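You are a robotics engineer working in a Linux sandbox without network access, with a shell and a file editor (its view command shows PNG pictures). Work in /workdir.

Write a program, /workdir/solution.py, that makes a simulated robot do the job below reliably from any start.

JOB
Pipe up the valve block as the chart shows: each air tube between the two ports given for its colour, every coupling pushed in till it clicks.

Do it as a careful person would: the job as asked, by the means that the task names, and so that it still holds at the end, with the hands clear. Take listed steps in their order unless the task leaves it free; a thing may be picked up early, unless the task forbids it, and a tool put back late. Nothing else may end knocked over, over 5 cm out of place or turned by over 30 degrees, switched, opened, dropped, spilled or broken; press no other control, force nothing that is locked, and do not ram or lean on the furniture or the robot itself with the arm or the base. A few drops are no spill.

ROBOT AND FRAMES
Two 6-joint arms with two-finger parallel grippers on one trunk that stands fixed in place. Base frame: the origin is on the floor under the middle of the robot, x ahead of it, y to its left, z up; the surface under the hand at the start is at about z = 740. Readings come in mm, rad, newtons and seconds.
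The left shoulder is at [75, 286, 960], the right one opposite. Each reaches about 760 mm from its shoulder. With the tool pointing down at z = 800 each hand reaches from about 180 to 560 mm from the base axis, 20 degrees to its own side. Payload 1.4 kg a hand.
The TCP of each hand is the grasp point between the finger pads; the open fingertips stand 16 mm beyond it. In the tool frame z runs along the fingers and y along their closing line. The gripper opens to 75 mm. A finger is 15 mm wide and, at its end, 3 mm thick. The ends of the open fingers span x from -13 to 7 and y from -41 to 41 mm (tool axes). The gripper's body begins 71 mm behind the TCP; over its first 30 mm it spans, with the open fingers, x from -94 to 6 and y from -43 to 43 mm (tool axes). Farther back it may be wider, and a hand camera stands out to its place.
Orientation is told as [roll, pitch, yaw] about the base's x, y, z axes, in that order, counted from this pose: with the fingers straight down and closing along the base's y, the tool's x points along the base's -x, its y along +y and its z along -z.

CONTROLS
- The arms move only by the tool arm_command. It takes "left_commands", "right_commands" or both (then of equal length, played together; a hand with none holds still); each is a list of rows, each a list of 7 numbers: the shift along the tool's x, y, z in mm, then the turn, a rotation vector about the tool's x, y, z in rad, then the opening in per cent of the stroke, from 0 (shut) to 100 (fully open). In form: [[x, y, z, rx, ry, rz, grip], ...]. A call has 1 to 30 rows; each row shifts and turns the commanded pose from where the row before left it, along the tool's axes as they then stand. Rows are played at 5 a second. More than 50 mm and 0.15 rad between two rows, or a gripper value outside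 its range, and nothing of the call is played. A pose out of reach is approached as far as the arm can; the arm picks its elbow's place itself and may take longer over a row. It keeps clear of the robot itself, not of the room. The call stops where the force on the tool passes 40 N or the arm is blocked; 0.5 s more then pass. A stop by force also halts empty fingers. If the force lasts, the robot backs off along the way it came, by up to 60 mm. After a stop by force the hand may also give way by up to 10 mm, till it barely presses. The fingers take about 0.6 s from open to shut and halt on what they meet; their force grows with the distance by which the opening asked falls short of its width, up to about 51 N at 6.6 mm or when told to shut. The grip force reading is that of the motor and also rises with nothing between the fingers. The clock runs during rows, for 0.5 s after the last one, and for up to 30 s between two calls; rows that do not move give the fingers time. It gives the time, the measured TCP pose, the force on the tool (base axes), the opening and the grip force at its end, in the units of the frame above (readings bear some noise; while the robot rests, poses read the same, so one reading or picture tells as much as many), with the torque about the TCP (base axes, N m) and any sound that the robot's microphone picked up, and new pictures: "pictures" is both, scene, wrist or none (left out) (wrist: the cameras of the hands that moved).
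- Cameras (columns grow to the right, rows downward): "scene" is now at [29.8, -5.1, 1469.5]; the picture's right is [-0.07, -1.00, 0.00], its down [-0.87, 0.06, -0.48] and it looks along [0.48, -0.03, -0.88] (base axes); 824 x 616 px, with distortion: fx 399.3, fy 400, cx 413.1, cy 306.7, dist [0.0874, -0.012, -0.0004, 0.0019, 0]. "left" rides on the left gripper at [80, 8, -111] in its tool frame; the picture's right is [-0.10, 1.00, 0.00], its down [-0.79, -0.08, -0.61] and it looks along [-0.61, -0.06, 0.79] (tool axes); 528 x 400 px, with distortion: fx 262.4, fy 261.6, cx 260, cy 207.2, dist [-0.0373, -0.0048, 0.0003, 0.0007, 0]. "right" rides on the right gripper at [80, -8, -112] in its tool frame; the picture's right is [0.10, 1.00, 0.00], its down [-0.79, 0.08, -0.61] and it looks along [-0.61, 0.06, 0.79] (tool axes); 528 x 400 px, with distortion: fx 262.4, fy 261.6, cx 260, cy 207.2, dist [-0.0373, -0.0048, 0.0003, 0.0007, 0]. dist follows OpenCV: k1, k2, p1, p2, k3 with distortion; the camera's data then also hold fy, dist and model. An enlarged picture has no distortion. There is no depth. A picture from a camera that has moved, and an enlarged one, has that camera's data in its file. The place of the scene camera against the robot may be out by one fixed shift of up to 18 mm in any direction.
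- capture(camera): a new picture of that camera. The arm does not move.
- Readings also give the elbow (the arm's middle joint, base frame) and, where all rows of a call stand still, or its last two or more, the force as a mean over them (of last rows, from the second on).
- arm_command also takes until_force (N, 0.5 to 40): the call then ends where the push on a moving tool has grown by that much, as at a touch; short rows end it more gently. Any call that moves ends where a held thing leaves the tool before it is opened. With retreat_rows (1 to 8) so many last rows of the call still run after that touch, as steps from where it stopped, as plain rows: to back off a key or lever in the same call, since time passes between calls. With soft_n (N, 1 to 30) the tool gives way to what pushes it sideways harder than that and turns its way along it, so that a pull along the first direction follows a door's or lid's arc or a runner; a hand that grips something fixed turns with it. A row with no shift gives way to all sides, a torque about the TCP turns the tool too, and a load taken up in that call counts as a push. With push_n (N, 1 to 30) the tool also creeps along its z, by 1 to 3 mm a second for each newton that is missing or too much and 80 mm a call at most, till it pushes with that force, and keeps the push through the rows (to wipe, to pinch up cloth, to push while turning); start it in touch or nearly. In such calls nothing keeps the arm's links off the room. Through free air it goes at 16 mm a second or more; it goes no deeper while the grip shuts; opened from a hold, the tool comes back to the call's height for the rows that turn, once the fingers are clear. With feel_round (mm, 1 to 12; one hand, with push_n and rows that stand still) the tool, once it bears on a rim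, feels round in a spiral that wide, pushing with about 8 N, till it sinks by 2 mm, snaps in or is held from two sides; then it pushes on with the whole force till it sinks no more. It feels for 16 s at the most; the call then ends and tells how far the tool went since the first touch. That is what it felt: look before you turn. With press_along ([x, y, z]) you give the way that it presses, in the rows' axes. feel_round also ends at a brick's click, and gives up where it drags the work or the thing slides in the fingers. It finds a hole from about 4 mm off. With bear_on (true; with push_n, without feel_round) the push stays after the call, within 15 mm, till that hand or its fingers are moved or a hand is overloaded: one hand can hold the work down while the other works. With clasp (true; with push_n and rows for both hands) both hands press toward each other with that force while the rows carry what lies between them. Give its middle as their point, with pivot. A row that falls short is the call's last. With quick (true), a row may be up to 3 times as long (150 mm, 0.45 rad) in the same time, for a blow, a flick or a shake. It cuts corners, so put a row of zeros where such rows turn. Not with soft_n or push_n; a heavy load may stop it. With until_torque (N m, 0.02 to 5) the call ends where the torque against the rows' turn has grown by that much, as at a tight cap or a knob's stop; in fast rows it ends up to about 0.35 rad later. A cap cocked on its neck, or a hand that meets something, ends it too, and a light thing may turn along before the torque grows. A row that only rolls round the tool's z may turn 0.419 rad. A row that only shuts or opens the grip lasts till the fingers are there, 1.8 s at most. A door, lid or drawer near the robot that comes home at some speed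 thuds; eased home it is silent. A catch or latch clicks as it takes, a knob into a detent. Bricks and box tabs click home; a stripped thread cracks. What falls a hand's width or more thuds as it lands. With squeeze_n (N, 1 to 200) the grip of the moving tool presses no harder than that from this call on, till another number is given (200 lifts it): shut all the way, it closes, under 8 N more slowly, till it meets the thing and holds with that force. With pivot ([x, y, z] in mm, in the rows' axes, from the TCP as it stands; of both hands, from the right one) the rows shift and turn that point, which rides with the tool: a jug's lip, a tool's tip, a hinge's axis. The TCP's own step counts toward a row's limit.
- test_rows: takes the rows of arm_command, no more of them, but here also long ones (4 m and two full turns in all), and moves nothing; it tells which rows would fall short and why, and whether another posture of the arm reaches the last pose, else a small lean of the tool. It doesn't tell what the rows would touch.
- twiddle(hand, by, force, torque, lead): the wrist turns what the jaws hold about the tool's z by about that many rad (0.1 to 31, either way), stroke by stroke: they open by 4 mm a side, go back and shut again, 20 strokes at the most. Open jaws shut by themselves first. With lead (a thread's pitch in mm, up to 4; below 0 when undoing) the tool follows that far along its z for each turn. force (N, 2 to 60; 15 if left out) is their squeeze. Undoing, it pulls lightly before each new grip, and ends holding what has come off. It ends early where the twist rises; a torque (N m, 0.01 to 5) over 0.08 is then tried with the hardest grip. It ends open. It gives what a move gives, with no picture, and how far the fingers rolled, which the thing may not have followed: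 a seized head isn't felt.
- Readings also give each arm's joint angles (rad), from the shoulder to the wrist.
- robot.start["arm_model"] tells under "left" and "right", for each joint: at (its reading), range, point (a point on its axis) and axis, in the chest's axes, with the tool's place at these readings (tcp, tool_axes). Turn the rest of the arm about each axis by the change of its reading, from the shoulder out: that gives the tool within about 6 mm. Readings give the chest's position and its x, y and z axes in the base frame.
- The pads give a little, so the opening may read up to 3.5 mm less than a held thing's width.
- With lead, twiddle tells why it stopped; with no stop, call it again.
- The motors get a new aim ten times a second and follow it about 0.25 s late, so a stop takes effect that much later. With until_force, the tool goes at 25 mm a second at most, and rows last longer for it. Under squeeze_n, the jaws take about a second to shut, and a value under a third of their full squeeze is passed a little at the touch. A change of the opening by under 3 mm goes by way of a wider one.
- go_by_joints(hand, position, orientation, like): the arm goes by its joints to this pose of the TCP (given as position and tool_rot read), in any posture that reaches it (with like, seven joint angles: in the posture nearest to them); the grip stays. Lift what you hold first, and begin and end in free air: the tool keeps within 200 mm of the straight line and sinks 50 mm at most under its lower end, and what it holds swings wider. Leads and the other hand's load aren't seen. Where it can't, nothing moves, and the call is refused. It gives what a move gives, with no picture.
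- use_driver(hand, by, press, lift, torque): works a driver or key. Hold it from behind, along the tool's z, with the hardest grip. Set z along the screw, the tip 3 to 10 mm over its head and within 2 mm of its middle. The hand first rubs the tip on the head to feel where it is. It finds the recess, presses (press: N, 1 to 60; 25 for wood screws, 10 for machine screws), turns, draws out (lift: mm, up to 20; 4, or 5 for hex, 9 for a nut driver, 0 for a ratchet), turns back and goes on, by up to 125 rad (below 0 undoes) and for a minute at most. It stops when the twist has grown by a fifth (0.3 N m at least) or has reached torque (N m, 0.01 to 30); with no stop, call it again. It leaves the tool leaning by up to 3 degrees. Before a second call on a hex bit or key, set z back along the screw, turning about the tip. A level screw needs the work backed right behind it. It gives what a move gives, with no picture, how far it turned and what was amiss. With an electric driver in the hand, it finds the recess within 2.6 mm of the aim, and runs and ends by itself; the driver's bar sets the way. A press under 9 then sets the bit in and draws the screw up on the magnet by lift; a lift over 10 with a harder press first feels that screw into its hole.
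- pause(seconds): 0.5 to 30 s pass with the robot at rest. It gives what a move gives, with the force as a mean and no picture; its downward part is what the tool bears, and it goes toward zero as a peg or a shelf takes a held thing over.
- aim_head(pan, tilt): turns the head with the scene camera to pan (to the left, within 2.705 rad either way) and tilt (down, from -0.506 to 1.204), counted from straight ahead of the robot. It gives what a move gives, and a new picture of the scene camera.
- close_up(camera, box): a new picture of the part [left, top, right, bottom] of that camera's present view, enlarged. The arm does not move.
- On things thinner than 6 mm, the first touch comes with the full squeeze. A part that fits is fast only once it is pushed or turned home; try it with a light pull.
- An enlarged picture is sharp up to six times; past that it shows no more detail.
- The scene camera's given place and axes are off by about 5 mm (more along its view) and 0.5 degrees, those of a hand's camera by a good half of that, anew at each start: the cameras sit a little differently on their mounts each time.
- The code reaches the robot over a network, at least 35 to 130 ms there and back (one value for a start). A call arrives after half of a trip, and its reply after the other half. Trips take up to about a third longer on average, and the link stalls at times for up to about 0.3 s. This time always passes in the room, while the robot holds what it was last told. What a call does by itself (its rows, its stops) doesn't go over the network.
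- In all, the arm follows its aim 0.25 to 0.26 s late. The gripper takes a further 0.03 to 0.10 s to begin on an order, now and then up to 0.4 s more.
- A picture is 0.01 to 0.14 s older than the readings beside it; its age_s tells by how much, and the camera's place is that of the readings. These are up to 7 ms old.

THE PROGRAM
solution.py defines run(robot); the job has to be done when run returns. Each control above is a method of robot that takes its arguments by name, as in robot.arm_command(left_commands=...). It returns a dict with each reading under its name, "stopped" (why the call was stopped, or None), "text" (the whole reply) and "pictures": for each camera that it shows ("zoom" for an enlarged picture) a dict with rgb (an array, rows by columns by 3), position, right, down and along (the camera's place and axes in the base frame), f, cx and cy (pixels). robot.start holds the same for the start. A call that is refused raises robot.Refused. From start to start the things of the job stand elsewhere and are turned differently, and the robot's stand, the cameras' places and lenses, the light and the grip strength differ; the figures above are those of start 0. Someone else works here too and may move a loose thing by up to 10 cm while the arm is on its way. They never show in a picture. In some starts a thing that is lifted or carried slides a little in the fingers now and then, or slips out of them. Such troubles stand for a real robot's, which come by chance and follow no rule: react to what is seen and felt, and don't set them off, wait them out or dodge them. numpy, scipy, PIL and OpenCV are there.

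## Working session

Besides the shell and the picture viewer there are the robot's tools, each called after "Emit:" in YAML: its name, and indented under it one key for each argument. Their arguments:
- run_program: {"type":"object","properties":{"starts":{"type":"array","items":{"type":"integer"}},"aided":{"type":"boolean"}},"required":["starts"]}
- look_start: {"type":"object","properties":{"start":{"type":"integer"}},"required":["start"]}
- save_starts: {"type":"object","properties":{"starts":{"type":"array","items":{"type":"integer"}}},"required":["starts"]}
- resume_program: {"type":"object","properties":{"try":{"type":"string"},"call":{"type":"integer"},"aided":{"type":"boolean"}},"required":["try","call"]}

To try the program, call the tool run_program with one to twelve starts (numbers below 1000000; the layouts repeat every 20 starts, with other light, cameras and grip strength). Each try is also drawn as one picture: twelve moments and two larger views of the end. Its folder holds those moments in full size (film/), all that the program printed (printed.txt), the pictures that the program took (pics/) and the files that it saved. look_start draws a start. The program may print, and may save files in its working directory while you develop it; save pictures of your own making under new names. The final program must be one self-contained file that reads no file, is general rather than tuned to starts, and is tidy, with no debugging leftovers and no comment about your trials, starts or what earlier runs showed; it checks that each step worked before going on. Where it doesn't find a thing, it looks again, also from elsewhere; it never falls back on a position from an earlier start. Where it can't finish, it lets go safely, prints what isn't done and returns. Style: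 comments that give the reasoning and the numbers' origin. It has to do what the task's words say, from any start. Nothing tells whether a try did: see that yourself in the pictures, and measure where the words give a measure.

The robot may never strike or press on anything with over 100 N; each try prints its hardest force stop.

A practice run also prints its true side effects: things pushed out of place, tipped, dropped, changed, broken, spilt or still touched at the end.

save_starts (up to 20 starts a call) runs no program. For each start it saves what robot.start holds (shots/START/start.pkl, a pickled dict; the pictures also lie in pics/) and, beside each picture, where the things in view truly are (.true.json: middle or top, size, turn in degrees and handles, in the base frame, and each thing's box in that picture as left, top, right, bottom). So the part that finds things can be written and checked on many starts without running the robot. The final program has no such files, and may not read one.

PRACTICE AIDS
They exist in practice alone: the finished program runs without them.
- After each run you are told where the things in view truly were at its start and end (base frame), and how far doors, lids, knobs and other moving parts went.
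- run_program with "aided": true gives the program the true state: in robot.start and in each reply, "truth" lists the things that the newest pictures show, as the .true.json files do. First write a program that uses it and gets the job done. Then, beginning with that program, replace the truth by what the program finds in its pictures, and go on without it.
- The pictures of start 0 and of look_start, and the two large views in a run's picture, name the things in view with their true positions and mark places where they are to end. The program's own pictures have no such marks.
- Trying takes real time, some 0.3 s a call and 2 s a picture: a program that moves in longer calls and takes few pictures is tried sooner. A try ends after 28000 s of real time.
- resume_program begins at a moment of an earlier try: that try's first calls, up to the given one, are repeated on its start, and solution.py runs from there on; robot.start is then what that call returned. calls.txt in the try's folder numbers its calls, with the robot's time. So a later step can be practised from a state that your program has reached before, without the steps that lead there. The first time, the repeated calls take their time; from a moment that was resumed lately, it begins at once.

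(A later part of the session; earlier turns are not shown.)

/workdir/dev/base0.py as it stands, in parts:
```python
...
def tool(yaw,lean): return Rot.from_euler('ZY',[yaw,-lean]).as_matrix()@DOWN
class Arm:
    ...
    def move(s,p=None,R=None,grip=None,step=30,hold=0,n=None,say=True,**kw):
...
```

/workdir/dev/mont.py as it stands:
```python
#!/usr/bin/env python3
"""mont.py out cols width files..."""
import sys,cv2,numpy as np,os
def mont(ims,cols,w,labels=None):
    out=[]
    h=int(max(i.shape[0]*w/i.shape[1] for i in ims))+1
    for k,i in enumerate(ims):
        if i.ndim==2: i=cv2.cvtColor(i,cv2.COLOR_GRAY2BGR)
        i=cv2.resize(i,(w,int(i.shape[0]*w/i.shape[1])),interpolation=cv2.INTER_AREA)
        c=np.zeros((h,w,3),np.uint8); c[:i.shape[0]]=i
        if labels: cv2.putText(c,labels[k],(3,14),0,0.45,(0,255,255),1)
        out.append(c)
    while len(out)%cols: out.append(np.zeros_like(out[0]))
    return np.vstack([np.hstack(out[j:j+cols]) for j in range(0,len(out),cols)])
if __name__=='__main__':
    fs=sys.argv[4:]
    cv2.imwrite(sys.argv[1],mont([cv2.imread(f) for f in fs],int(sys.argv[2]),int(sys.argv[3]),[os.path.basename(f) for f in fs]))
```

Emit:
resume_program:
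  try: "006_start1"
  call: 23

```text
start 1: the program ran to its end; ended at 56 s after 31 calls; force stops 0; side effects: none; picture: runs/008_start1/film.png
truly, at the start (base frame, mm): blue air tube middle [449.0, 384.0, 743.0]; blue coupling middle [438.0, 290.0, 747.0], turned -172.0 degrees; blue coupling middle [487.0, 298.0, 747.0], turned -172.0 degrees; black air tube middle [625.0, 369.0, 743.0]; black coupling middle [625.0, 275.0, 747.0], turned -164.0 degrees; black coupling middle [673.0, 289.0, 747.0], turned -164.0 degrees; yellow air tube middle [461.0, -430.0, 743.0]; yellow coupling middle [431.0, -340.0, 747.0], turned 3.0 degrees; yellow coupling middle [481.0, -338.0, 747.0], turned 3.0 degrees; green air tube middle [382.0, 263.0, 743.0]; green coupling middle [374.0, 169.0, 747.0], turned -169.0 degrees; green coupling middle [423.0, 179.0, 747.0], turned -169.0 degrees; red air tube middle [324.0, -298.0, 743.0]; red coupling middle [323.0, -204.0, 747.0], turned -14.0 degrees; red coupling middle [372.0, -217.0, 747.0], turned -14.0 degrees; orange air tube middle [605.0, -384.0, 743.0]
truly, at the end (base frame, mm): blue air tube middle [449.0, 384.0, 743.0]; blue coupling middle [438.0, 290.0, 747.0], turned -172.0 degrees; blue coupling middle [487.0, 298.0, 747.0], turned -172.0 degrees; black air tube middle [625.0, 369.0, 743.0]; black coupling middle [625.0, 275.0, 747.0], turned -164.0 degrees; black coupling middle [673.0, 289.0, 747.0], turned -164.0 degrees; yellow coupling middle [431.0, -340.0, 747.0], turned 3.0 degrees; yellow coupling middle [481.0, -338.0, 747.0], turned 3.0 degrees; green air tube middle [288.0, 208.0, 743.0]; green coupling middle [348.0, 156.0, 747.0], turned -104.0 degrees; green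 coupling middle [386.0, 176.0, 747.0], turned -118.0 degrees; red air tube middle [324.0, -298.0, 743.0]; red coupling middle [323.0, -204.0, 747.0], turned -14.0 degrees; red coupling middle [372.0, -217.0, 747.0], turned -14.0 degrees; orange coupling middle [545.0, -311.0, 747.0], turned 23.0 degrees; chart middle [728.0, -44.0, 873.0], turned -92.0 degrees
st position', 'chest axes', 'head pan, tilt', 'stops so far', 'stopped in row 5 (left hand)', 'pictures']
46.4 cmd [591.37 129.44 887.58] at [465.1 139.8 796.1] err [-126.27   10.36  -91.48] [ 6.43 31.07 -5.97] F [-5.1  0.1 -0.3] gap 12.2 None []
    fk [-0.05 -0.03 -0.54] dq [ -35.75  -28.08  -79.7  -438.88  119.78   -6.68] tau [-0.85 -0.81 -1.96 -1.24  0.36 -0.01] [-5.66, 0.15, 0.12]
['stops so far: 1'] ['stopped', 'text', 'clock', 'chest position', 'chest axes', 'head pan, tilt', 'stops so far', 'pictures']
48.0 cmd [607.66 130.33 908.69] at [466.1 139.9 796. ] err [-141.56    9.57 -112.69] [ 7.45 36.06 -6.97] F [-10.    1.3   1.5] gap 12.2 None []
    fk [ 0.07  0.48 -0.15] dq [ -41.    -37.55  -87.84 -510.53  137.44  -11.56] tau [-1.34 -0.52 -2.69 -1.79  0.44 -0.05] [-9.54, 0.3, 1.66]
['stops so far: 1'] ['stopped', 'text', 'clock', 'chest position', 'chest axes', 'head pan, tilt', 'stops so far', 'pictures']
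51.0 cmd [469.  138.5 793.5] at [346.5 164.8 775.4] err [-122.5   26.3  -18.1] [ 5.72 24.63 -4.52] F [-0.7  0.4 -0.5] gap 12.2 None []
    fk [-0.01 -0.05  0.21] dq [ -31.8    19.28 -111.67 -337.37   90.6    30.86] tau [ 0.08  0.03 -0.04 -0.07 -0.04  0.  ] [-0.07, 0.26, 0.26]
['stops so far: 1'] ['stopped', 'text', 'clock', 'chest position', 'chest axes', 'head pan, tilt', 'stops so far', 'pictures']
51.9 cmd [460. 138. 793.] at [337.1 165.6 777. ] err [-122.9   27.6  -16. ] [ 5.91 25.13 -4.68] F [ 3.4 -2.3 -2.1] gap 12.2 None []
    fk [-0.58  0.07 -0.47] dq [ -30.91   17.7  -101.43 -354.08   95.79   34.11] tau [-0.18  0.2   1.4   1.14  0.09 -0.1 ] None
['stops so far: 1'] ['stopped', 'text', 'clock', 'chest position', 'chest axes', 'head pan, tilt', 'stops so far', 'pictures']
52.7 cmd [450. 138. 793.] at [327.7 165.4 781.2] err [-122.3   27.4  -11.8] [ 5.91 25.13 -4.68] F [ 1.5 -0.6 -0.6] gap 12.2 None []
    fk [-0.08  0.08 -0.36] dq [ -32.9    24.57  -92.28 -369.38  100.21   31.42] tau [ 0.04  0.08  0.53  0.38 -0.04 -0.02] None
['stops so far: 1'] ['stopped', 'text', 'clock', 'chest position', 'chest axes', 'head pan, tilt', 'stops so far', 'pictures']
53.5 cmd [467. 138. 793.] at [341.6 163.1 776.4] err [-125.4   25.1  -16.6] [ 5.77 24.85 -4.7 ] F [-2.1  0.3  0.2] gap 12.2 None []
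54.9 cmd [467. 138. 793.] at [342.1 163.4 775.9] err [-124.9   25.4  -17.1] [ 5.81 24.96 -4.81] F [-0.9  0.2 -0.2] gap 26.2 None []
55.9 cmd [450. 138. 850.] at [349.8 159.2 832.2] err [-100.2   21.2  -17.8] [ 5.89 25.25 -4.57] F [ 0.  -0.7 -0.8] gap 26.2 None []
```

```bash
cd /workdir; R=$(ls -d runs/* | tail -1); head -32 $R/printed.txt; dev/mont.py /tmp/a.png 4 480 $(ls $R/pics/*.png | grep -v scene | tail -8)
```

```text
True
26.1 cmd [452. 138. 793.] at [450.9 138.  793.6] err [-1.1  0.   0.6] [0.   0.02 0.  ] F [-3.3  1.7  0. ] gap 12.2 None []
27.0 cmd [455. 138. 793.] at [454.3 138.2 793.3] err [-0.7  0.2  0.3] [-0.    0.02  0.11] F [-2.   1.   0.4] gap 12.2 None []
    fk [-0.42  0.25 -0.44] dq [-0.34  2.57 -2.79 -0.46 -0.79 -2.24] tau [ 0.11 -0.21 -0.76 -0.51 -0.07  0.02] None
27.8 cmd [458. 138. 793.] at [456.8 138.1 794.3] err [-1.2  0.1  1.3] [ 0.   -0.1   0.17] F [-0.6 -0.5 -0.6] gap 12.2 None []
    fk [ 0.07  0.05 -0.22] dq [-1.48  7.07 -6.19 -0.03 -2.38 -3.91] tau [-0.32 -0.31 -0.3  -0.13  0.1   0.01] None
28.6 cmd [461. 138. 793.] at [458.7 138.6 793.9] err [-2.3  0.6  0.9] [0.16 0.19 0.07] F [-2.6  0.5 -0.3] gap 12.2 None []
    fk [-0.19  0.23 -0.12] dq [-1.5   6.57 -5.84 -5.23 -2.14 -2.12] tau [-0.23 -0.53 -1.05 -0.61  0.09  0.03] None
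29.5 cmd [464. 138. 793.] at [459.  138.8 794. ] err [-5.   0.8  1. ] [ 0.16  0.71 -0.04] F [-1.8  0.7  0.8] gap 12.2 None []
    fk [-0.05 -0.19 -0.13] dq [ -2.05   9.77  -8.56 -13.97   1.72  -2.17] tau [ 0.04  0.04 -0.5  -0.38 -0.07 -0.  ] None
30.3 cmd [467. 138. 793.] at [459.3 138.7 794.5] err [-7.7  0.7  1.5] [ 0.26  1.28 -0.17] F [-2.8  1.3  1.5] gap 12.2 None []
    fk [-0.39  0.41 -0.69] dq [ -3.81  12.34  -8.02 -27.07   3.95  -2.62] tau [ 0.1   0.18 -0.72 -0.59 -0.08  0.03] None
31.1 cmd [470. 138. 793.] at [459.7 139.  794.7] err [-10.3   1.    1.7] [ 0.37  1.91 -0.24] F [-3.7  0.   1.4] gap 12.2 None []
    fk [ 0.09  0.07 -0.53] dq [ -4.45  13.74  -6.86 -40.56   6.53  -3.04] tau [-0.56  0.09 -0.85 -0.66  0.21 -0.05] None
31.9 cmd [473. 138. 793.] at [460.1 138.9 794.7] err [-12.9   0.9   1.7] [ 0.54  2.48 -0.4 ] F [-7.5  2.1  3.3] gap 12.2 None []
    fk [ 0.01  0.05 -0.23] dq [ -6.42  14.53  -5.96 -52.49   7.98  -2.66] tau [-0.33  0.16 -2.01 -1.62  0.12  0.03] None
32.7 cmd [476. 138. 793.] at [460.4 139.1 795. ] err [-15.6   1.1   2. ] [ 0.54  2.88 -0.46] F [-3.7  1.3  4.2] gap 12.2 None []
    fk [-0.45  0.58 -0.68] dq [ -7.32  19.02 -10.94 -58.61  10.42  -3.48] tau [-0.03  1.16 -0.33 -0.67 -0.04  0.01] None
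34.5 cmd [491.59 135.45 804.77] at [461.  139.6 794.9] err [-30.59   4.15  -9.87] [ 1.41  6.97 -1.02] F [-5.   0.5  2.6] gap 12.2 None []
    fk [-0.57  0.43 -0.72] dq [  -8.12    0.46   -9.43 -112.95   26.65   -1.74] tau [-0.7   0.25 -1.49 -1.26  0.31  0.02] [-6.21, 0.79, 2.94]
36.1 cmd [506.28 133.72 813.33] at [461.6 139.5 795.2] err [-44.68   5.78 -18.13] [ 2.09 10.06 -1.45] F [-7.6  0.9  3.5] gap 12.2 None []
    fk [0.64 0.29 0.13] dq [ -12.78   -2.11  -20.81 -153.81   36.59   -4.44] tau [-1.06  0.01 -2.05 -1.63  0.42 -0.02] [-7.89, 0.43, 3.03]
37.7 cmd [520.64 132.26 822.71] at [463.9 140.2 796.6] err [-56.74   7.94 -26.11] [ 2.79 12.91 -2.08] F [-7.8  0.9  0.5] gap 12.2 None []
    fk [ 0.04  0.62 -0.56] dq [ -14.5    -3.7   -29.76 -193.38   47.27   -0.94] tau [-1.23 -1.02 -3.06 -2.19  0.5   0.09] [-8.89, 0.56, 1.49]
39.3 cmd [534.6  131.07 832.87] at [465.8 140.4 796.8] err [-68.8    9.33 -36.07] [ 3.51 15.75 -2.74] F [-10.5  -0.1   1.3] gap 12.2 None []
    fk [-0.3   0.07 -0.74] dq [ -17.73   -7.38  -40.9  -228.89   57.42    1.17] tau [-1.51 -1.52 -3.96 -2.61  0.58  0.04] [-11.41, 0.76, 0.8]
40.9 cmd [548.12 130.17 843.8 ] at [466.8 140.4 796.7] err [-81.32  10.23 -47.1 ] [ 4.1  18.88 -3.34] F [-12.6  -0.4   2. ] gap 12.2 None []
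    fk [ 0.01  0.69 -0.4 ] dq [ -20.9   -11.92  -50.75 -269.3    70.1    -0.11] tau [-1.76 -1.48 -4.35 -2.91  0.67  0.06] [-13.0, 0.8, 1.42]
42.7 cmd [561.16 129.57 855.46] at [468.3 140.7 796.8] err [-92.86  11.13 -58.66] [ 4.81 21.88 -3.96] F [-14.5   0.2   1.9] gap 12.2 None []
    fk [-0.31  0.34 -0.56] dq [ -23.94  -16.46  -60.16 -308.81   80.63   -0.12] tau [-2.25 -1.21 -4.6  -3.03  0.72 -0.04] [-15.33, 0.29, 2.11]
44.8 cmd [573.68 129.28 867.82] at [463.9 139.2 795.7] err [-109.78    9.92  -72.12] [ 5.39 26.29 -5.01] F [ 1.2  0.2 -2.3] gap 12.2 stopped in row 5 (left hand): the arm was blocked (hand on something outside); the commanded pose is now the measured one []
    fk [0.07 0.43 0.01] dq [ -31.22  -22.11  -66.82 -372.52  102.93   -4.02] tau [-2.51 -2.18 -5.78 -3.82  0.98  0.04] [-16.94, 0.53, 1.31]
```

View /tmp/a.png

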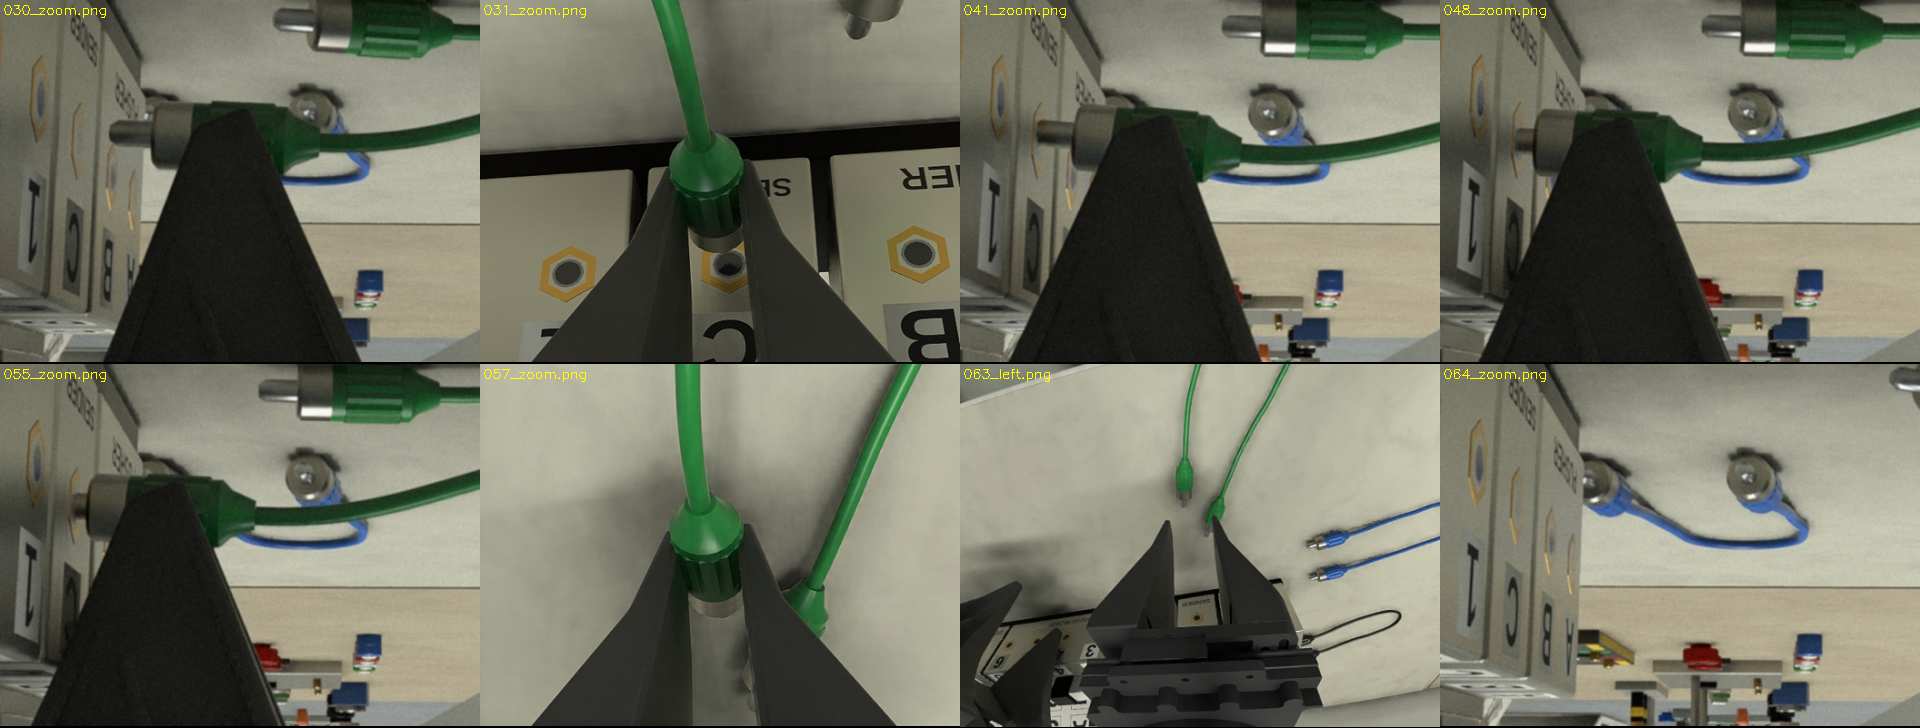

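```bash
cd /workdir; cat dev/base0.py - > solution.py <<'EOF'
import cv2
def box(pic,pts):
    R=np.array([pic['right'],pic['down'],pic['along']]).T
    K=np.array([[pic['f'],0,pic['cx']],[0,pic['fy'],pic['cy']],[0,0,1]])
    uv=cv2.projectPoints((np.array(pts,float)-pic['position'])@R,np.zeros(3),np.zeros(3),K,pic['dist'])[0][:,0]
    h,w=pic['rgb'].shape[:2]
    return [int(x) for x in np.r_[np.maximum(uv.min(0),0),np.minimum(uv.max(0),[w,h])]]
def run(robot):
    a=Arm(robot,'left');b=Arm(robot,'right')
    for arm,s in ((a,1),(b,-1)):
        arm.move([350,s*330,880],tool(0,np.radians(-10)),say=False,hold=1)
        robot.close_up(camera=arm.side,box=[172,110,348,243])
        arm.move([250,s*470,1000],tool(0,0),say=False)
    pic=robot.aim_head(pan=0,tilt=1.0)['pictures']['scene']
    for pts in ([[420,330,740],[420,-330,740],[600,0,800]],[[600,330,1000],[600,-330,1000],[850,0,1050],[600,0,740]],[[260,540,740],[260,40,740],[740,40,740]],[[260,-540,740],[260,-40,740],[740,-40,740]]):
        robot.close_up(camera='scene',box=box(pic,pts))
EOF
```

```text
(no output)
```

Emit:
run_program:
  starts: [0,2,5,7,9,10,11,13,15,18]

```text
start 0: the program ran to its end; ended at 10 s after 11 calls; force stops 0; side effects: none; picture: runs/009_start0/film.png
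truly, at the start (base frame, mm): blue air tube middle [371.0, 210.0, 743.0]; blue coupling middle [306.0, 143.0, 747.0], turned 151.0 degrees; blue coupling middle [349.0, 118.0, 747.0], turned 151.0 degrees; black air tube middle [530.0, 374.0, 743.0]; black coupling middle [533.0, 280.0, 747.0], turned -162.0 degrees; black coupling middle [581.0, 296.0, 747.0], turned -162.0 degrees; yellow air tube middle [396.0, -322.0, 743.0]; yellow coupling middle [350.0, -237.0, 747.0], turned 3.0 degrees; yellow coupling middle [400.0, -234.0, 747.0], turned 3.0 degrees; green air tube middle [303.0, 332.0, 743.0]; green coupling middle [295.0, 238.0, 747.0], turned -169.0 degrees; green coupling middle [344.0, 247.0, 747.0], turned -169.0 degrees; red air tube middle [298.0, -394.0, 743.0]; red coupling middle [317.0, -302.0, 747.0], turned -27.0 degrees; red coupling middle [362.0, -324.0, 747.0], turned -27.0 degrees; orange air tube middle [453.0, -406.0, 743.0]
truly, at the end (base frame, mm): blue air tube middle [371.0, 210.0, 743.0]; blue coupling middle [306.0, 143.0, 747.0], turned 151.0 degrees; blue coupling middle [349.0, 118.0, 747.0], turned 151.0 degrees; black air tube middle [530.0, 374.0, 743.0]; black coupling middle [533.0, 280.0, 747.0], turned -162.0 degrees; black coupling middle [581.0, 296.0, 747.0], turned -162.0 degrees; yellow air tube middle [396.0, -322.0, 743.0]; yellow coupling middle [350.0, -237.0, 747.0], turned 3.0 degrees; yellow coupling middle [400.0, -234.0, 747.0], turned 3.0 degrees; green air tube middle [303.0, 332.0, 743.0]; green coupling middle [295.0, 238.0, 747.0], turned -169.0 degrees; green coupling middle [344.0, 247.0, 747.0], turned -169.0 degrees; red air tube middle [298.0, -394.0, 743.0]; red coupling middle [317.0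, -302.0, 747.0], turned -27.0 degrees; red coupling middle [362.0, -324.0, 747.0], turned -27.0 degrees; orange air tube middle [453.0, -406.0, 743.0]

start 2: the program ran to its end; ended at 10 s after 11 calls; force stops 0; side effects: none; picture: runs/009_start2/film.png
truly, at the start (base frame, mm): blue air tube middle [510.0, 413.0, 743.0]; blue coupling middle [490.0, 321.0, 747.0], turned -177.0 degrees; blue coupling middle [540.0, 323.0, 747.0], turned -177.0 degrees; black air tube middle [682.0, 340.0, 743.0]; yellow air tube middle [518.0, -313.0, 743.0]; yellow coupling middle [467.0, -233.0, 747.0], turned 17.0 degrees; yellow coupling middle [515.0, -219.0, 747.0], turned 17.0 degrees; green air tube middle [447.0, 311.0, 743.0]; green coupling middle [404.0, 227.0, 747.0], turned 168.0 degrees; green coupling middle [453.0, 217.0, 747.0], turned 168.0 degrees; red air tube middle [364.0, -332.0, 743.0]; red coupling middle [345.0, -241.0, 747.0], turned -3.0 degrees; red coupling middle [395.0, -243.0, 747.0], turned -3.0 degrees; orange air tube middle [600.0, -405.0, 743.0]; orange coupling middle [576.0, -313.0, 747.0], turned -1.0 degrees; orange coupling middle [626.0, -314.0, 747.0], turned -1.0 degrees
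truly, at the end (base frame, mm): blue air tube middle [510.0, 413.0, 743.0]; blue coupling middle [490.0, 321.0, 747.0], turned -177.0 degrees; blue coupling middle [540.0, 323.0, 747.0], turned -177.0 degrees; black air tube middle [682.0, 340.0, 743.0]; black coupling middle [610.0, 279.0, 747.0], turned 146.0 degrees; black coupling middle [652.0, 252.0, 747.0], turned 146.0 degrees; yellow air tube middle [518.0, -313.0, 743.0]; yellow coupling middle [467.0, -233.0, 747.0], turned 17.0 degrees; yellow coupling middle [515.0, -219.0, 747.0], turned 17.0 degrees; green air tube middle [447.0, 311.0, 743.0]; green coupling middle [404.0, 227.0, 747.0], turned 168.0 degrees; green coupling middle [453.0, 217.0, 747.0], turned 168.0 degrees; red air tube middle [364.0, -332.0, 743.0]; red coupling middle [345.0, -241.0, 747.0], turned -3.0 degrees; red coupling middle [395.0, -243.0, 747.0], turned -3.0 degrees; orange air tube middle [600.0, -405.0, 743.0]

start 5: the program ran to its end; ended at 10 s after 11 calls; force stops 0; side effects: none; picture: runs/009_start5/film.png
truly, at the start (base frame, mm): blue air tube middle [338.0, 271.0, 745.0]; blue coupling middle [329.0, 175.0, 747.0], turned -172.0 degrees; blue coupling middle [367.0, 187.0, 747.0], turned -175.0 degrees; black air tube middle [583.0, 365.0, 743.0]; black coupling middle [590.0, 271.0, 747.0], turned -160.0 degrees; black coupling middle [637.0, 288.0, 747.0], turned -160.0 degrees; yellow air tube middle [391.0, -306.0, 747.0]; yellow coupling middle [380.0, -212.0, 747.0], turned -9.0 degrees; yellow coupling middle [430.0, -220.0, 747.0], turned -9.0 degrees; green air tube middle [395.0, 282.0, 747.0]; green coupling middle [419.0, 196.0, 747.0], turned -147.0 degrees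; green coupling middle [465.0, 215.0, 747.0], turned -148.0 degrees; red air tube middle [333.0, -434.0, 743.0]; red coupling middle [327.0, -340.0, 747.0], turned -11.0 degrees; red coupling middle [377.0, -350.0, 747.0], turned -11.0 degrees; orange air tube middle [490.0, -449.0, 743.0]
truly, at the end (base frame, mm): blue air tube middle [338.0, 271.0, 745.0]; blue coupling middle [329.0, 175.0, 747.0], turned -172.0 degrees; blue coupling middle [367.0, 187.0, 747.0], turned -175.0 degrees; black air tube middle [583.0, 365.0, 743.0]; black coupling middle [590.0, 271.0, 747.0], turned -160.0 degrees; black coupling middle [637.0, 288.0, 747.0], turned -160.0 degrees; yellow air tube middle [391.0, -306.0, 747.0]; yellow coupling middle [380.0, -212.0, 747.0], turned -9.0 degrees; yellow coupling middle [430.0, -220.0, 747.0], turned -9.0 degrees; green air tube middle [395.0, 282.0, 747.0]; green coupling middle [419.0, 196.0, 747.0], turned -147.0 degrees; green coupling middle [465.0, 215.0, 747.0], turned -148.0 degrees; red air tube middle [333.0, -434.0, 743.0]; red coupling middle [327.0, -340.0, 747.0], turned -11.0 degrees; red coupling middle [377.0, -350.0, 747.0], turned -11.0 degrees; orange air tube middle [490.0, -449.0, 743.0]

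start 7: the program ran to its end; ended at 10 s after 11 calls; force stops 0; side effects: none; picture: runs/009_start7/film.png
truly, at the start (base frame, mm): blue air tube middle [415.0, 210.0, 743.0]; blue coupling middle [363.0, 131.0, 747.0], turned 162.0 degrees; blue coupling middle [411.0, 116.0, 747.0], turned 162.0 degrees; black air tube middle [578.0, 315.0, 743.0]; black coupling middle [586.0, 222.0, 747.0], turned -159.0 degrees; black coupling middle [632.0, 239.0, 747.0], turned -159.0 degrees; yellow air tube middle [319.0, -352.0, 743.0]; yellow coupling middle [336.0, -259.0, 747.0], turned -26.0 degrees; yellow coupling middle [381.0, -280.0, 747.0], turned -26.0 degrees; green air tube middle [429.0, 298.0, 745.0]; green coupling middle [467.0, 212.0, 747.0], turned -141.0 degrees; green coupling middle [505.0, 244.0, 747.0], turned -141.0 degrees; red air tube middle [425.0, -456.0, 743.0]; red coupling middle [411.0, -363.0, 747.0], turned -6.0 degrees; red coupling middle [460.0, -368.0, 747.0], turned -6.0 degrees; orange air tube middle [529.0, -468.0, 743.0]
truly, at the end (base frame, mm): blue air tube middle [415.0, 210.0, 743.0]; blue coupling middle [363.0, 131.0, 747.0], turned 162.0 degrees; blue coupling middle [411.0, 116.0, 747.0], turned 162.0 degrees; black air tube middle [578.0, 315.0, 743.0]; black coupling middle [586.0, 222.0, 747.0], turned -159.0 degrees; black coupling middle [632.0, 239.0, 747.0], turned -159.0 degrees; yellow air tube middle [319.0, -352.0, 743.0]; yellow coupling middle [336.0, -259.0, 747.0], turned -26.0 degrees; yellow coupling middle [381.0, -280.0, 747.0], turned -26.0 degrees; green air tube middle [429.0, 298.0, 745.0]; green coupling middle [467.0, 212.0, 747.0], turned -141.0 degrees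; green coupling middle [505.0, 244.0, 747.0], turned -141.0 degrees; red air tube middle [425.0, -456.0, 743.0]; red coupling middle [411.0, -363.0, 747.0], turned -6.0 degrees; red coupling middle [460.0, -368.0, 747.0], turned -6.0 degrees; orange air tube middle [529.0, -468.0, 743.0]

start 9: the program ran to its end; ended at 11 s after 11 calls; force stops 0; side effects: none; picture: runs/009_start9/film.png
truly, at the start (base frame, mm): blue air tube middle [289.0, 333.0, 743.0]; blue coupling middle [315.0, 243.0, 747.0], turned -149.0 degrees; blue coupling middle [358.0, 269.0, 747.0], turned -149.0 degrees; black air tube middle [678.0, 392.0, 743.0]; black coupling middle [646.0, 303.0, 747.0], turned 176.0 degrees; black coupling middle [696.0, 300.0, 747.0], turned 176.0 degrees; yellow air tube middle [398.0, -307.0, 743.0]; yellow coupling middle [432.0, -219.0, 747.0], turned -37.0 degrees; yellow coupling middle [472.0, -249.0, 747.0], turned -37.0 degrees; green air tube middle [348.0, 454.0, 743.0]; green coupling middle [348.0, 360.0, 747.0], turned -164.0 degrees; green coupling middle [396.0, 374.0, 747.0], turned -164.0 degrees; red air tube middle [326.0, -210.0, 743.0]; red coupling middle [283.0, -127.0, 747.0], turned 13.0 degrees; red coupling middle [331.0, -116.0, 747.0], turned 13.0 degrees; orange air tube middle [570.0, -334.0, 743.0]
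truly, at the end (base frame, mm): blue air tube middle [289.0, 333.0, 743.0]; blue coupling middle [315.0, 243.0, 747.0], turned -149.0 degrees; blue coupling middle [358.0, 269.0, 747.0], turned -149.0 degrees; black air tube middle [678.0, 392.0, 743.0]; black coupling middle [646.0, 303.0, 747.0], turned 176.0 degrees; black coupling middle [696.0, 300.0, 747.0], turned 176.0 degrees; yellow air tube middle [398.0, -307.0, 743.0]; yellow coupling middle [432.0, -219.0, 747.0], turned -37.0 degrees; yellow coupling middle [472.0, -249.0, 747.0], turned -37.0 degrees; green air tube middle [348.0, 454.0, 743.0]; green coupling middle [348.0, 360.0, 747.0], turned -164.0 degrees; green coupling middle [396.0, 374.0, 747.0], turned -164.0 degrees; red air tube middle [326.0, -210.0, 743.0]; red coupling middle [283.0, -127.0, 747.0], turned 13.0 degrees; red coupling middle [331.0, -116.0, 747.0], turned 13.0 degrees; orange air tube middle [570.0, -334.0, 743.0]

start 10: the program ran to its end; ended at 10 s after 11 calls; force stops 0; side effects: none; picture: runs/009_start10/film.png
truly, at the start (base frame, mm): blue air tube middle [479.0, 356.0, 744.0]; blue coupling middle [426.0, 282.0, 747.0], turned 156.0 degrees; blue coupling middle [471.0, 261.0, 747.0], turned 156.0 degrees; black air tube middle [591.0, 481.0, 743.0]; black coupling middle [527.0, 412.0, 747.0], turned 153.0 degrees; black coupling middle [572.0, 390.0, 747.0], turned 153.0 degrees; yellow air tube middle [481.0, -337.0, 743.0]; yellow coupling middle [428.0, -259.0, 747.0], turned 19.0 degrees; yellow coupling middle [476.0, -243.0, 747.0], turned 19.0 degrees; green air tube middle [414.0, 502.0, 743.0]; green coupling middle [403.0, 408.0, 747.0], turned -171.0 degrees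; green coupling middle [452.0, 416.0, 747.0], turned -171.0 degrees; red air tube middle [327.0, -325.0, 743.0]; red coupling middle [337.0, -232.0, 747.0], turned -21.0 degrees; red coupling middle [383.0, -250.0, 747.0], turned -21.0 degrees; orange air tube middle [582.0, -338.0, 743.0]
truly, at the end (base frame, mm): blue air tube middle [479.0, 356.0, 744.0]; blue coupling middle [426.0, 282.0, 747.0], turned 156.0 degrees; blue coupling middle [471.0, 261.0, 747.0], turned 156.0 degrees; black air tube middle [591.0, 481.0, 743.0]; black coupling middle [527.0, 412.0, 747.0], turned 153.0 degrees; black coupling middle [572.0, 390.0, 747.0], turned 153.0 degrees; yellow air tube middle [481.0, -337.0, 743.0]; yellow coupling middle [428.0, -259.0, 747.0], turned 19.0 degrees; yellow coupling middle [476.0, -243.0, 747.0], turned 19.0 degrees; green air tube middle [414.0, 502.0, 743.0]; green coupling middle [403.0, 408.0, 747.0], turned -171.0 degrees; green coupling middle [452.0, 416.0, 747.0], turned -171.0 degrees; red air tube middle [327.0, -325.0, 743.0]; red coupling middle [337.0, -232.0, 747.0], turned -21.0 degrees; red coupling middle [383.0, -250.0, 747.0], turned -21.0 degrees; orange air tube middle [582.0, -338.0, 743.0]

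start 11: the program ran to its end; ended at 10 s after 11 calls; force stops 0; side effects: none; picture: runs/009_start11/film.png
truly, at the start (base frame, mm): blue air tube middle [436.0, 263.0, 743.0]; blue coupling middle [400.0, 172.0, 747.0], turned -173.0 degrees; blue coupling middle [449.0, 177.0, 747.0], turned -173.0 degrees; black air tube middle [649.0, 407.0, 743.0]; yellow air tube middle [404.0, -294.0, 743.0]; yellow coupling middle [378.0, -203.0, 747.0], turned -30.0 degrees; yellow coupling middle [421.0, -228.0, 747.0], turned -30.0 degrees; green air tube middle [405.0, 335.0, 743.0]; green coupling middle [352.0, 258.0, 747.0], turned 162.0 degrees; green coupling middle [400.0, 242.0, 747.0], turned 162.0 degrees; red air tube middle [401.0, -414.0, 743.0]; red coupling middle [347.0, -338.0, 747.0], turned 20.0 degrees; red coupling middle [394.0, -320.0, 747.0], turned 20.0 degrees; orange air tube middle [530.0, -357.0, 743.0]; orange coupling middle [492.0, -270.0, 747.0], turned 8.0 degrees; orange coupling middle [542.0, -263.0, 747.0], turned 8.0 degrees
truly, at the end (base frame, mm): blue air tube middle [436.0, 263.0, 743.0]; blue coupling middle [400.0, 172.0, 747.0], turned -173.0 degrees; blue coupling middle [449.0, 177.0, 747.0], turned -173.0 degrees; black air tube middle [649.0, 407.0, 743.0]; black coupling middle [580.0, 343.0, 747.0], turned 149.0 degrees; black coupling middle [623.0, 317.0, 747.0], turned 149.0 degrees; yellow air tube middle [404.0, -294.0, 743.0]; yellow coupling middle [378.0, -203.0, 747.0], turned -30.0 degrees; yellow coupling middle [421.0, -228.0, 747.0], turned -30.0 degrees; green air tube middle [405.0, 335.0, 743.0]; green coupling middle [352.0, 258.0, 747.0], turned 162.0 degrees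; green coupling middle [400.0, 242.0, 747.0], turned 162.0 degrees; red air tube middle [401.0, -414.0, 743.0]; red coupling middle [347.0, -338.0, 747.0], turned 20.0 degrees; red coupling middle [394.0, -320.0, 747.0], turned 20.0 degrees; orange air tube middle [530.0, -357.0, 743.0]

start 13: the program ran to its end; ended at 10 s after 11 calls; force stops 0; side effects: none; picture: runs/009_start13/film.png
truly, at the start (base frame, mm): blue air tube middle [481.0, 314.0, 743.0]; blue coupling middle [427.0, 237.0, 747.0], turned 160.0 degrees; blue coupling middle [474.0, 220.0, 747.0], turned 160.0 degrees; black air tube middle [623.0, 342.0, 743.0]; black coupling middle [601.0, 251.0, 747.0], turned -178.0 degrees; black coupling middle [651.0, 253.0, 747.0], turned -178.0 degrees; yellow air tube middle [439.0, -478.0, 743.0]; yellow coupling middle [439.0, -383.0, 747.0], turned -15.0 degrees; yellow coupling middle [487.0, -397.0, 747.0], turned -15.0 degrees; green air tube middle [365.0, 374.0, 743.0]; green coupling middle [312.0, 296.0, 747.0], turned 161.0 degrees; green coupling middle [359.0, 280.0, 747.0], turned 161.0 degrees; red air tube middle [329.0, -354.0, 743.0]; red coupling middle [356.0, -264.0, 747.0], turned -32.0 degrees; red coupling middle [398.0, -290.0, 747.0], turned -32.0 degrees; orange air tube middle [459.0, -304.0, 743.0]
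truly, at the end (base frame, mm): blue air tube middle [481.0, 314.0, 743.0]; blue coupling middle [427.0, 237.0, 747.0], turned 160.0 degrees; blue coupling middle [474.0, 220.0, 747.0], turned 160.0 degrees; black air tube middle [623.0, 342.0, 743.0]; black coupling middle [601.0, 251.0, 747.0], turned -178.0 degrees; black coupling middle [651.0, 253.0, 747.0], turned -178.0 degrees; yellow air tube middle [439.0, -478.0, 743.0]; yellow coupling middle [439.0, -383.0, 747.0], turned -15.0 degrees; yellow coupling middle [487.0, -397.0, 747.0], turned -15.0 degrees; green air tube middle [365.0, 374.0, 743.0]; green coupling middle [312.0, 296.0, 747.0], turned 161.0 degrees; green coupling middle [359.0, 280.0, 747.0], turned 161.0 degrees; red air tube middle [329.0, -354.0, 743.0]; red coupling middle [356.0, -264.0, 747.0], turned -32.0 degrees; red coupling middle [398.0, -290.0, 747.0], turned -32.0 degrees; orange air tube middle [459.0, -304.0, 743.0]

start 15: the program ran to its end; ended at 11 s after 11 calls; force stops 0; side effects: none; picture: runs/009_start15/film.png
truly, at the start (base frame, mm): blue air tube middle [409.0, 404.0, 744.0]; blue coupling middle [439.0, 314.0, 747.0], turned -146.0 degrees; blue coupling middle [480.0, 342.0, 747.0], turned -148.0 degrees; black air tube middle [551.0, 442.0, 743.0]; black coupling middle [525.0, 351.0, 747.0], turned -180.0 degrees; black coupling middle [575.0, 351.0, 747.0], turned 180.0 degrees; yellow air tube middle [368.0, -220.0, 745.0]; yellow coupling middle [403.0, -133.0, 747.0], turned -38.0 degrees; yellow coupling middle [443.0, -164.0, 747.0], turned -40.0 degrees; green air tube middle [370.0, 424.0, 744.0]; green coupling middle [324.0, 342.0, 747.0], turned 167.0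 degrees; green coupling middle [373.0, 330.0, 747.0], turned 167.0 degrees; red air tube middle [348.0, -259.0, 743.0]; red coupling middle [293.0, -183.0, 747.0], turned 20.0 degrees; red coupling middle [339.0, -165.0, 747.0], turned 19.0 degrees; orange air tube middle [522.0, -363.0, 743.0]
truly, at the end (base frame, mm): blue air tube middle [409.0, 404.0, 744.0]; blue coupling middle [439.0, 314.0, 747.0], turned -146.0 degrees; blue coupling middle [480.0, 342.0, 747.0], turned -148.0 degrees; black air tube middle [551.0, 442.0, 743.0]; black coupling middle [525.0, 351.0, 747.0], turned -180.0 degrees; black coupling middle [575.0, 351.0, 747.0], turned 180.0 degrees; yellow air tube middle [368.0, -220.0, 745.0]; yellow coupling middle [403.0, -133.0, 747.0], turned -38.0 degrees; yellow coupling middle [443.0, -164.0, 747.0], turned -40.0 degrees; green air tube middle [370.0, 424.0, 744.0]; green coupling middle [324.0, 342.0, 747.0], turned 167.0 degrees; green coupling middle [373.0, 330.0, 747.0], turned 167.0 degrees; red air tube middle [348.0, -259.0, 743.0]; red coupling middle [293.0, -183.0, 747.0], turned 20.0 degrees; red coupling middle [339.0, -165.0, 747.0], turned 19.0 degrees; orange air tube middle [522.0, -363.0, 743.0]

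start 18: the program ran to its end; ended at 10 s after 11 calls; force stops 0; side effects: none; picture: runs/009_start18/film.png
truly, at the start (base frame, mm): blue air tube middle [500.0, 235.0, 743.0]; blue coupling middle [425.0, 180.0, 747.0], turned 142.0 degrees; blue coupling middle [465.0, 149.0, 747.0], turned 142.0 degrees; black air tube middle [550.0, 365.0, 743.0]; black coupling middle [550.0, 271.0, 747.0], turned -164.0 degrees; black coupling middle [598.0, 285.0, 747.0], turned -164.0 degrees; yellow air tube middle [469.0, -450.0, 744.0]; yellow coupling middle [479.0, -361.0, 748.0], turned -26.0 degrees; yellow coupling middle [523.0, -369.0, 747.0], turned -18.0 degrees; green air tube middle [336.0, 335.0, 743.0]; green coupling middle [352.0, 242.0, 747.0], turned -154.0 degrees; green coupling middle [397.0, 264.0, 747.0], turned -154.0 degrees; red air tube middle [409.0, -399.0, 746.0]; red coupling middle [349.0, -325.0, 747.0], turned 26.0 degrees; red coupling middle [395.0, -307.0, 747.0], turned 27.0 degrees; orange air tube middle [592.0, -460.0, 743.0]
truly, at the end (base frame, mm): blue air tube middle [500.0, 235.0, 743.0]; blue coupling middle [425.0, 180.0, 747.0], turned 142.0 degrees; blue coupling middle [465.0, 149.0, 747.0], turned 142.0 degrees; black air tube middle [550.0, 365.0, 743.0]; black coupling middle [550.0, 271.0, 747.0], turned -164.0 degrees; black coupling middle [598.0, 285.0, 747.0], turned -164.0 degrees; yellow air tube middle [469.0, -450.0, 744.0]; yellow coupling middle [479.0, -361.0, 748.0], turned -26.0 degrees; yellow coupling middle [523.0, -369.0, 747.0], turned -18.0 degrees; green air tube middle [336.0, 335.0, 743.0]; green coupling middle [352.0, 242.0, 747.0], turned -154.0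 degrees; green coupling middle [397.0, 264.0, 747.0], turned -154.0 degrees; red air tube middle [409.0, -399.0, 746.0]; red coupling middle [349.0, -325.0, 747.0], turned 26.0 degrees; red coupling middle [395.0, -307.0, 747.0], turned 27.0 degrees; orange air tube middle [592.0, -460.0, 743.0]
```

```bash
cd /workdir; ls runs; ls $(ls -d runs/* | tail -1)/pics; dev/mont.py /tmp/a.png 4 480 $(ls runs/*_start{5,7,10,13}/pics/*zoom.png | awk '(NR-1)%6>1')
```

```text
003_start1
004_start1
005_start1
006_start1
007_start1
008_start1
009_start0
009_start10
009_start11
009_start13
009_start15
009_start18
009_start2
009_start5
009_start7
009_start9
000_left.json
000_left.png
000_right.json
000_right.png
000_scene.json
000_scene.png
002_zoom.json
002_zoom.png
006_zoom.json
006_zoom.png
008_scene.json
008_scene.png
009_zoom.json
009_zoom.png
010_zoom.json
010_zoom.png
011_zoom.json
011_zoom.png
012_zoom.json
012_zoom.png
```

View /tmp/a.png

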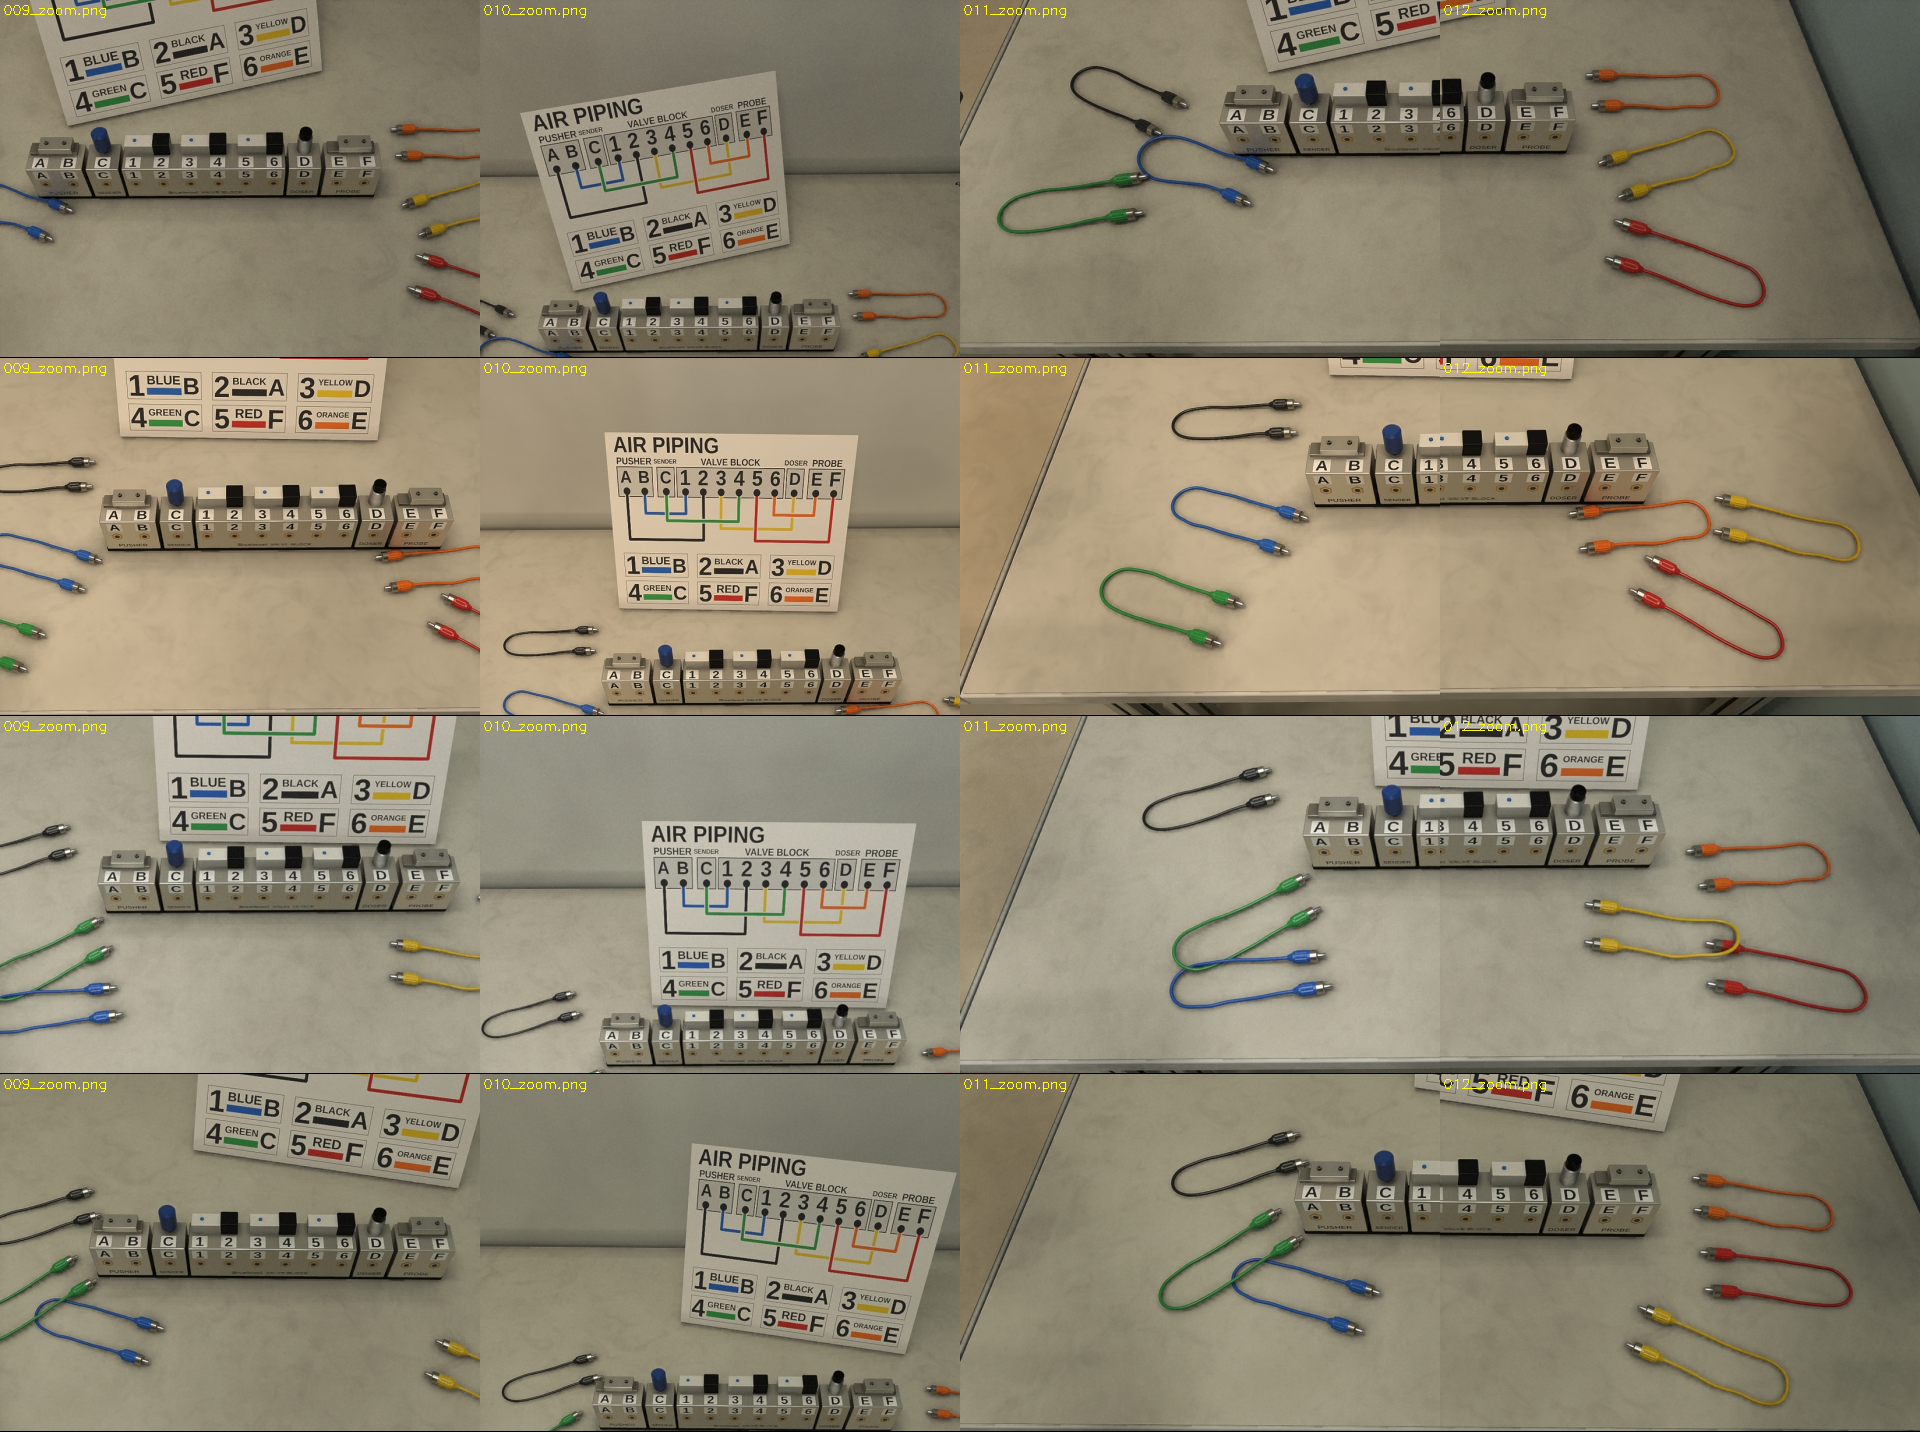

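```bash
cd /workdir; cat dev/base0.py - > solution.py <<'EOF'
def run(robot):
    a=Arm(robot,'left');b=Arm(robot,'right')
    a.move([385,169,880],tool(0,0),grip=100,say=False)
    a.move([360,163,775],tool(np.radians(11),np.radians(-5)),hold=1)
    robot.close_up(camera='left',box=[196,110,316,200])
    a.move([374,172,830],grip=36,say=False)
    L=np.radians(40)
    R=tool(np.radians(-79),L)
    a.move([371.5,181,830],R,say=False)
    Rb=tool(np.radians(90),np.radians(35))
    b.move([380,-100,900],Rb,say=False);b.move([440,-20,790],Rb,say=False)
    a.move([371.5,181,780],R,pictures='both',hold=1)
    robot.close_up(camera='left',box=[196,110,316,200])
    a.move([371.5,181,754.5],R)
    a.move(grip=0,hold=3)
    a.move([371.5,181,800],R,hold=1)
    robot.close_up(camera='left',box=[206,140,306,215])
    R=tool(0,L)
    a.move([420,138,792],R,hold=1,pictures='both')
    robot.close_up(camera='left',box=[170,110,346,243])
    robot.capture(camera='right')
    a.move([445,138,792],R,hold=1)
    robot.close_up(camera='left',box=[170,110,346,243])
    robot.close_up(camera='right',box=[200,200,288,266])
EOF
```

```text
(no output)
```

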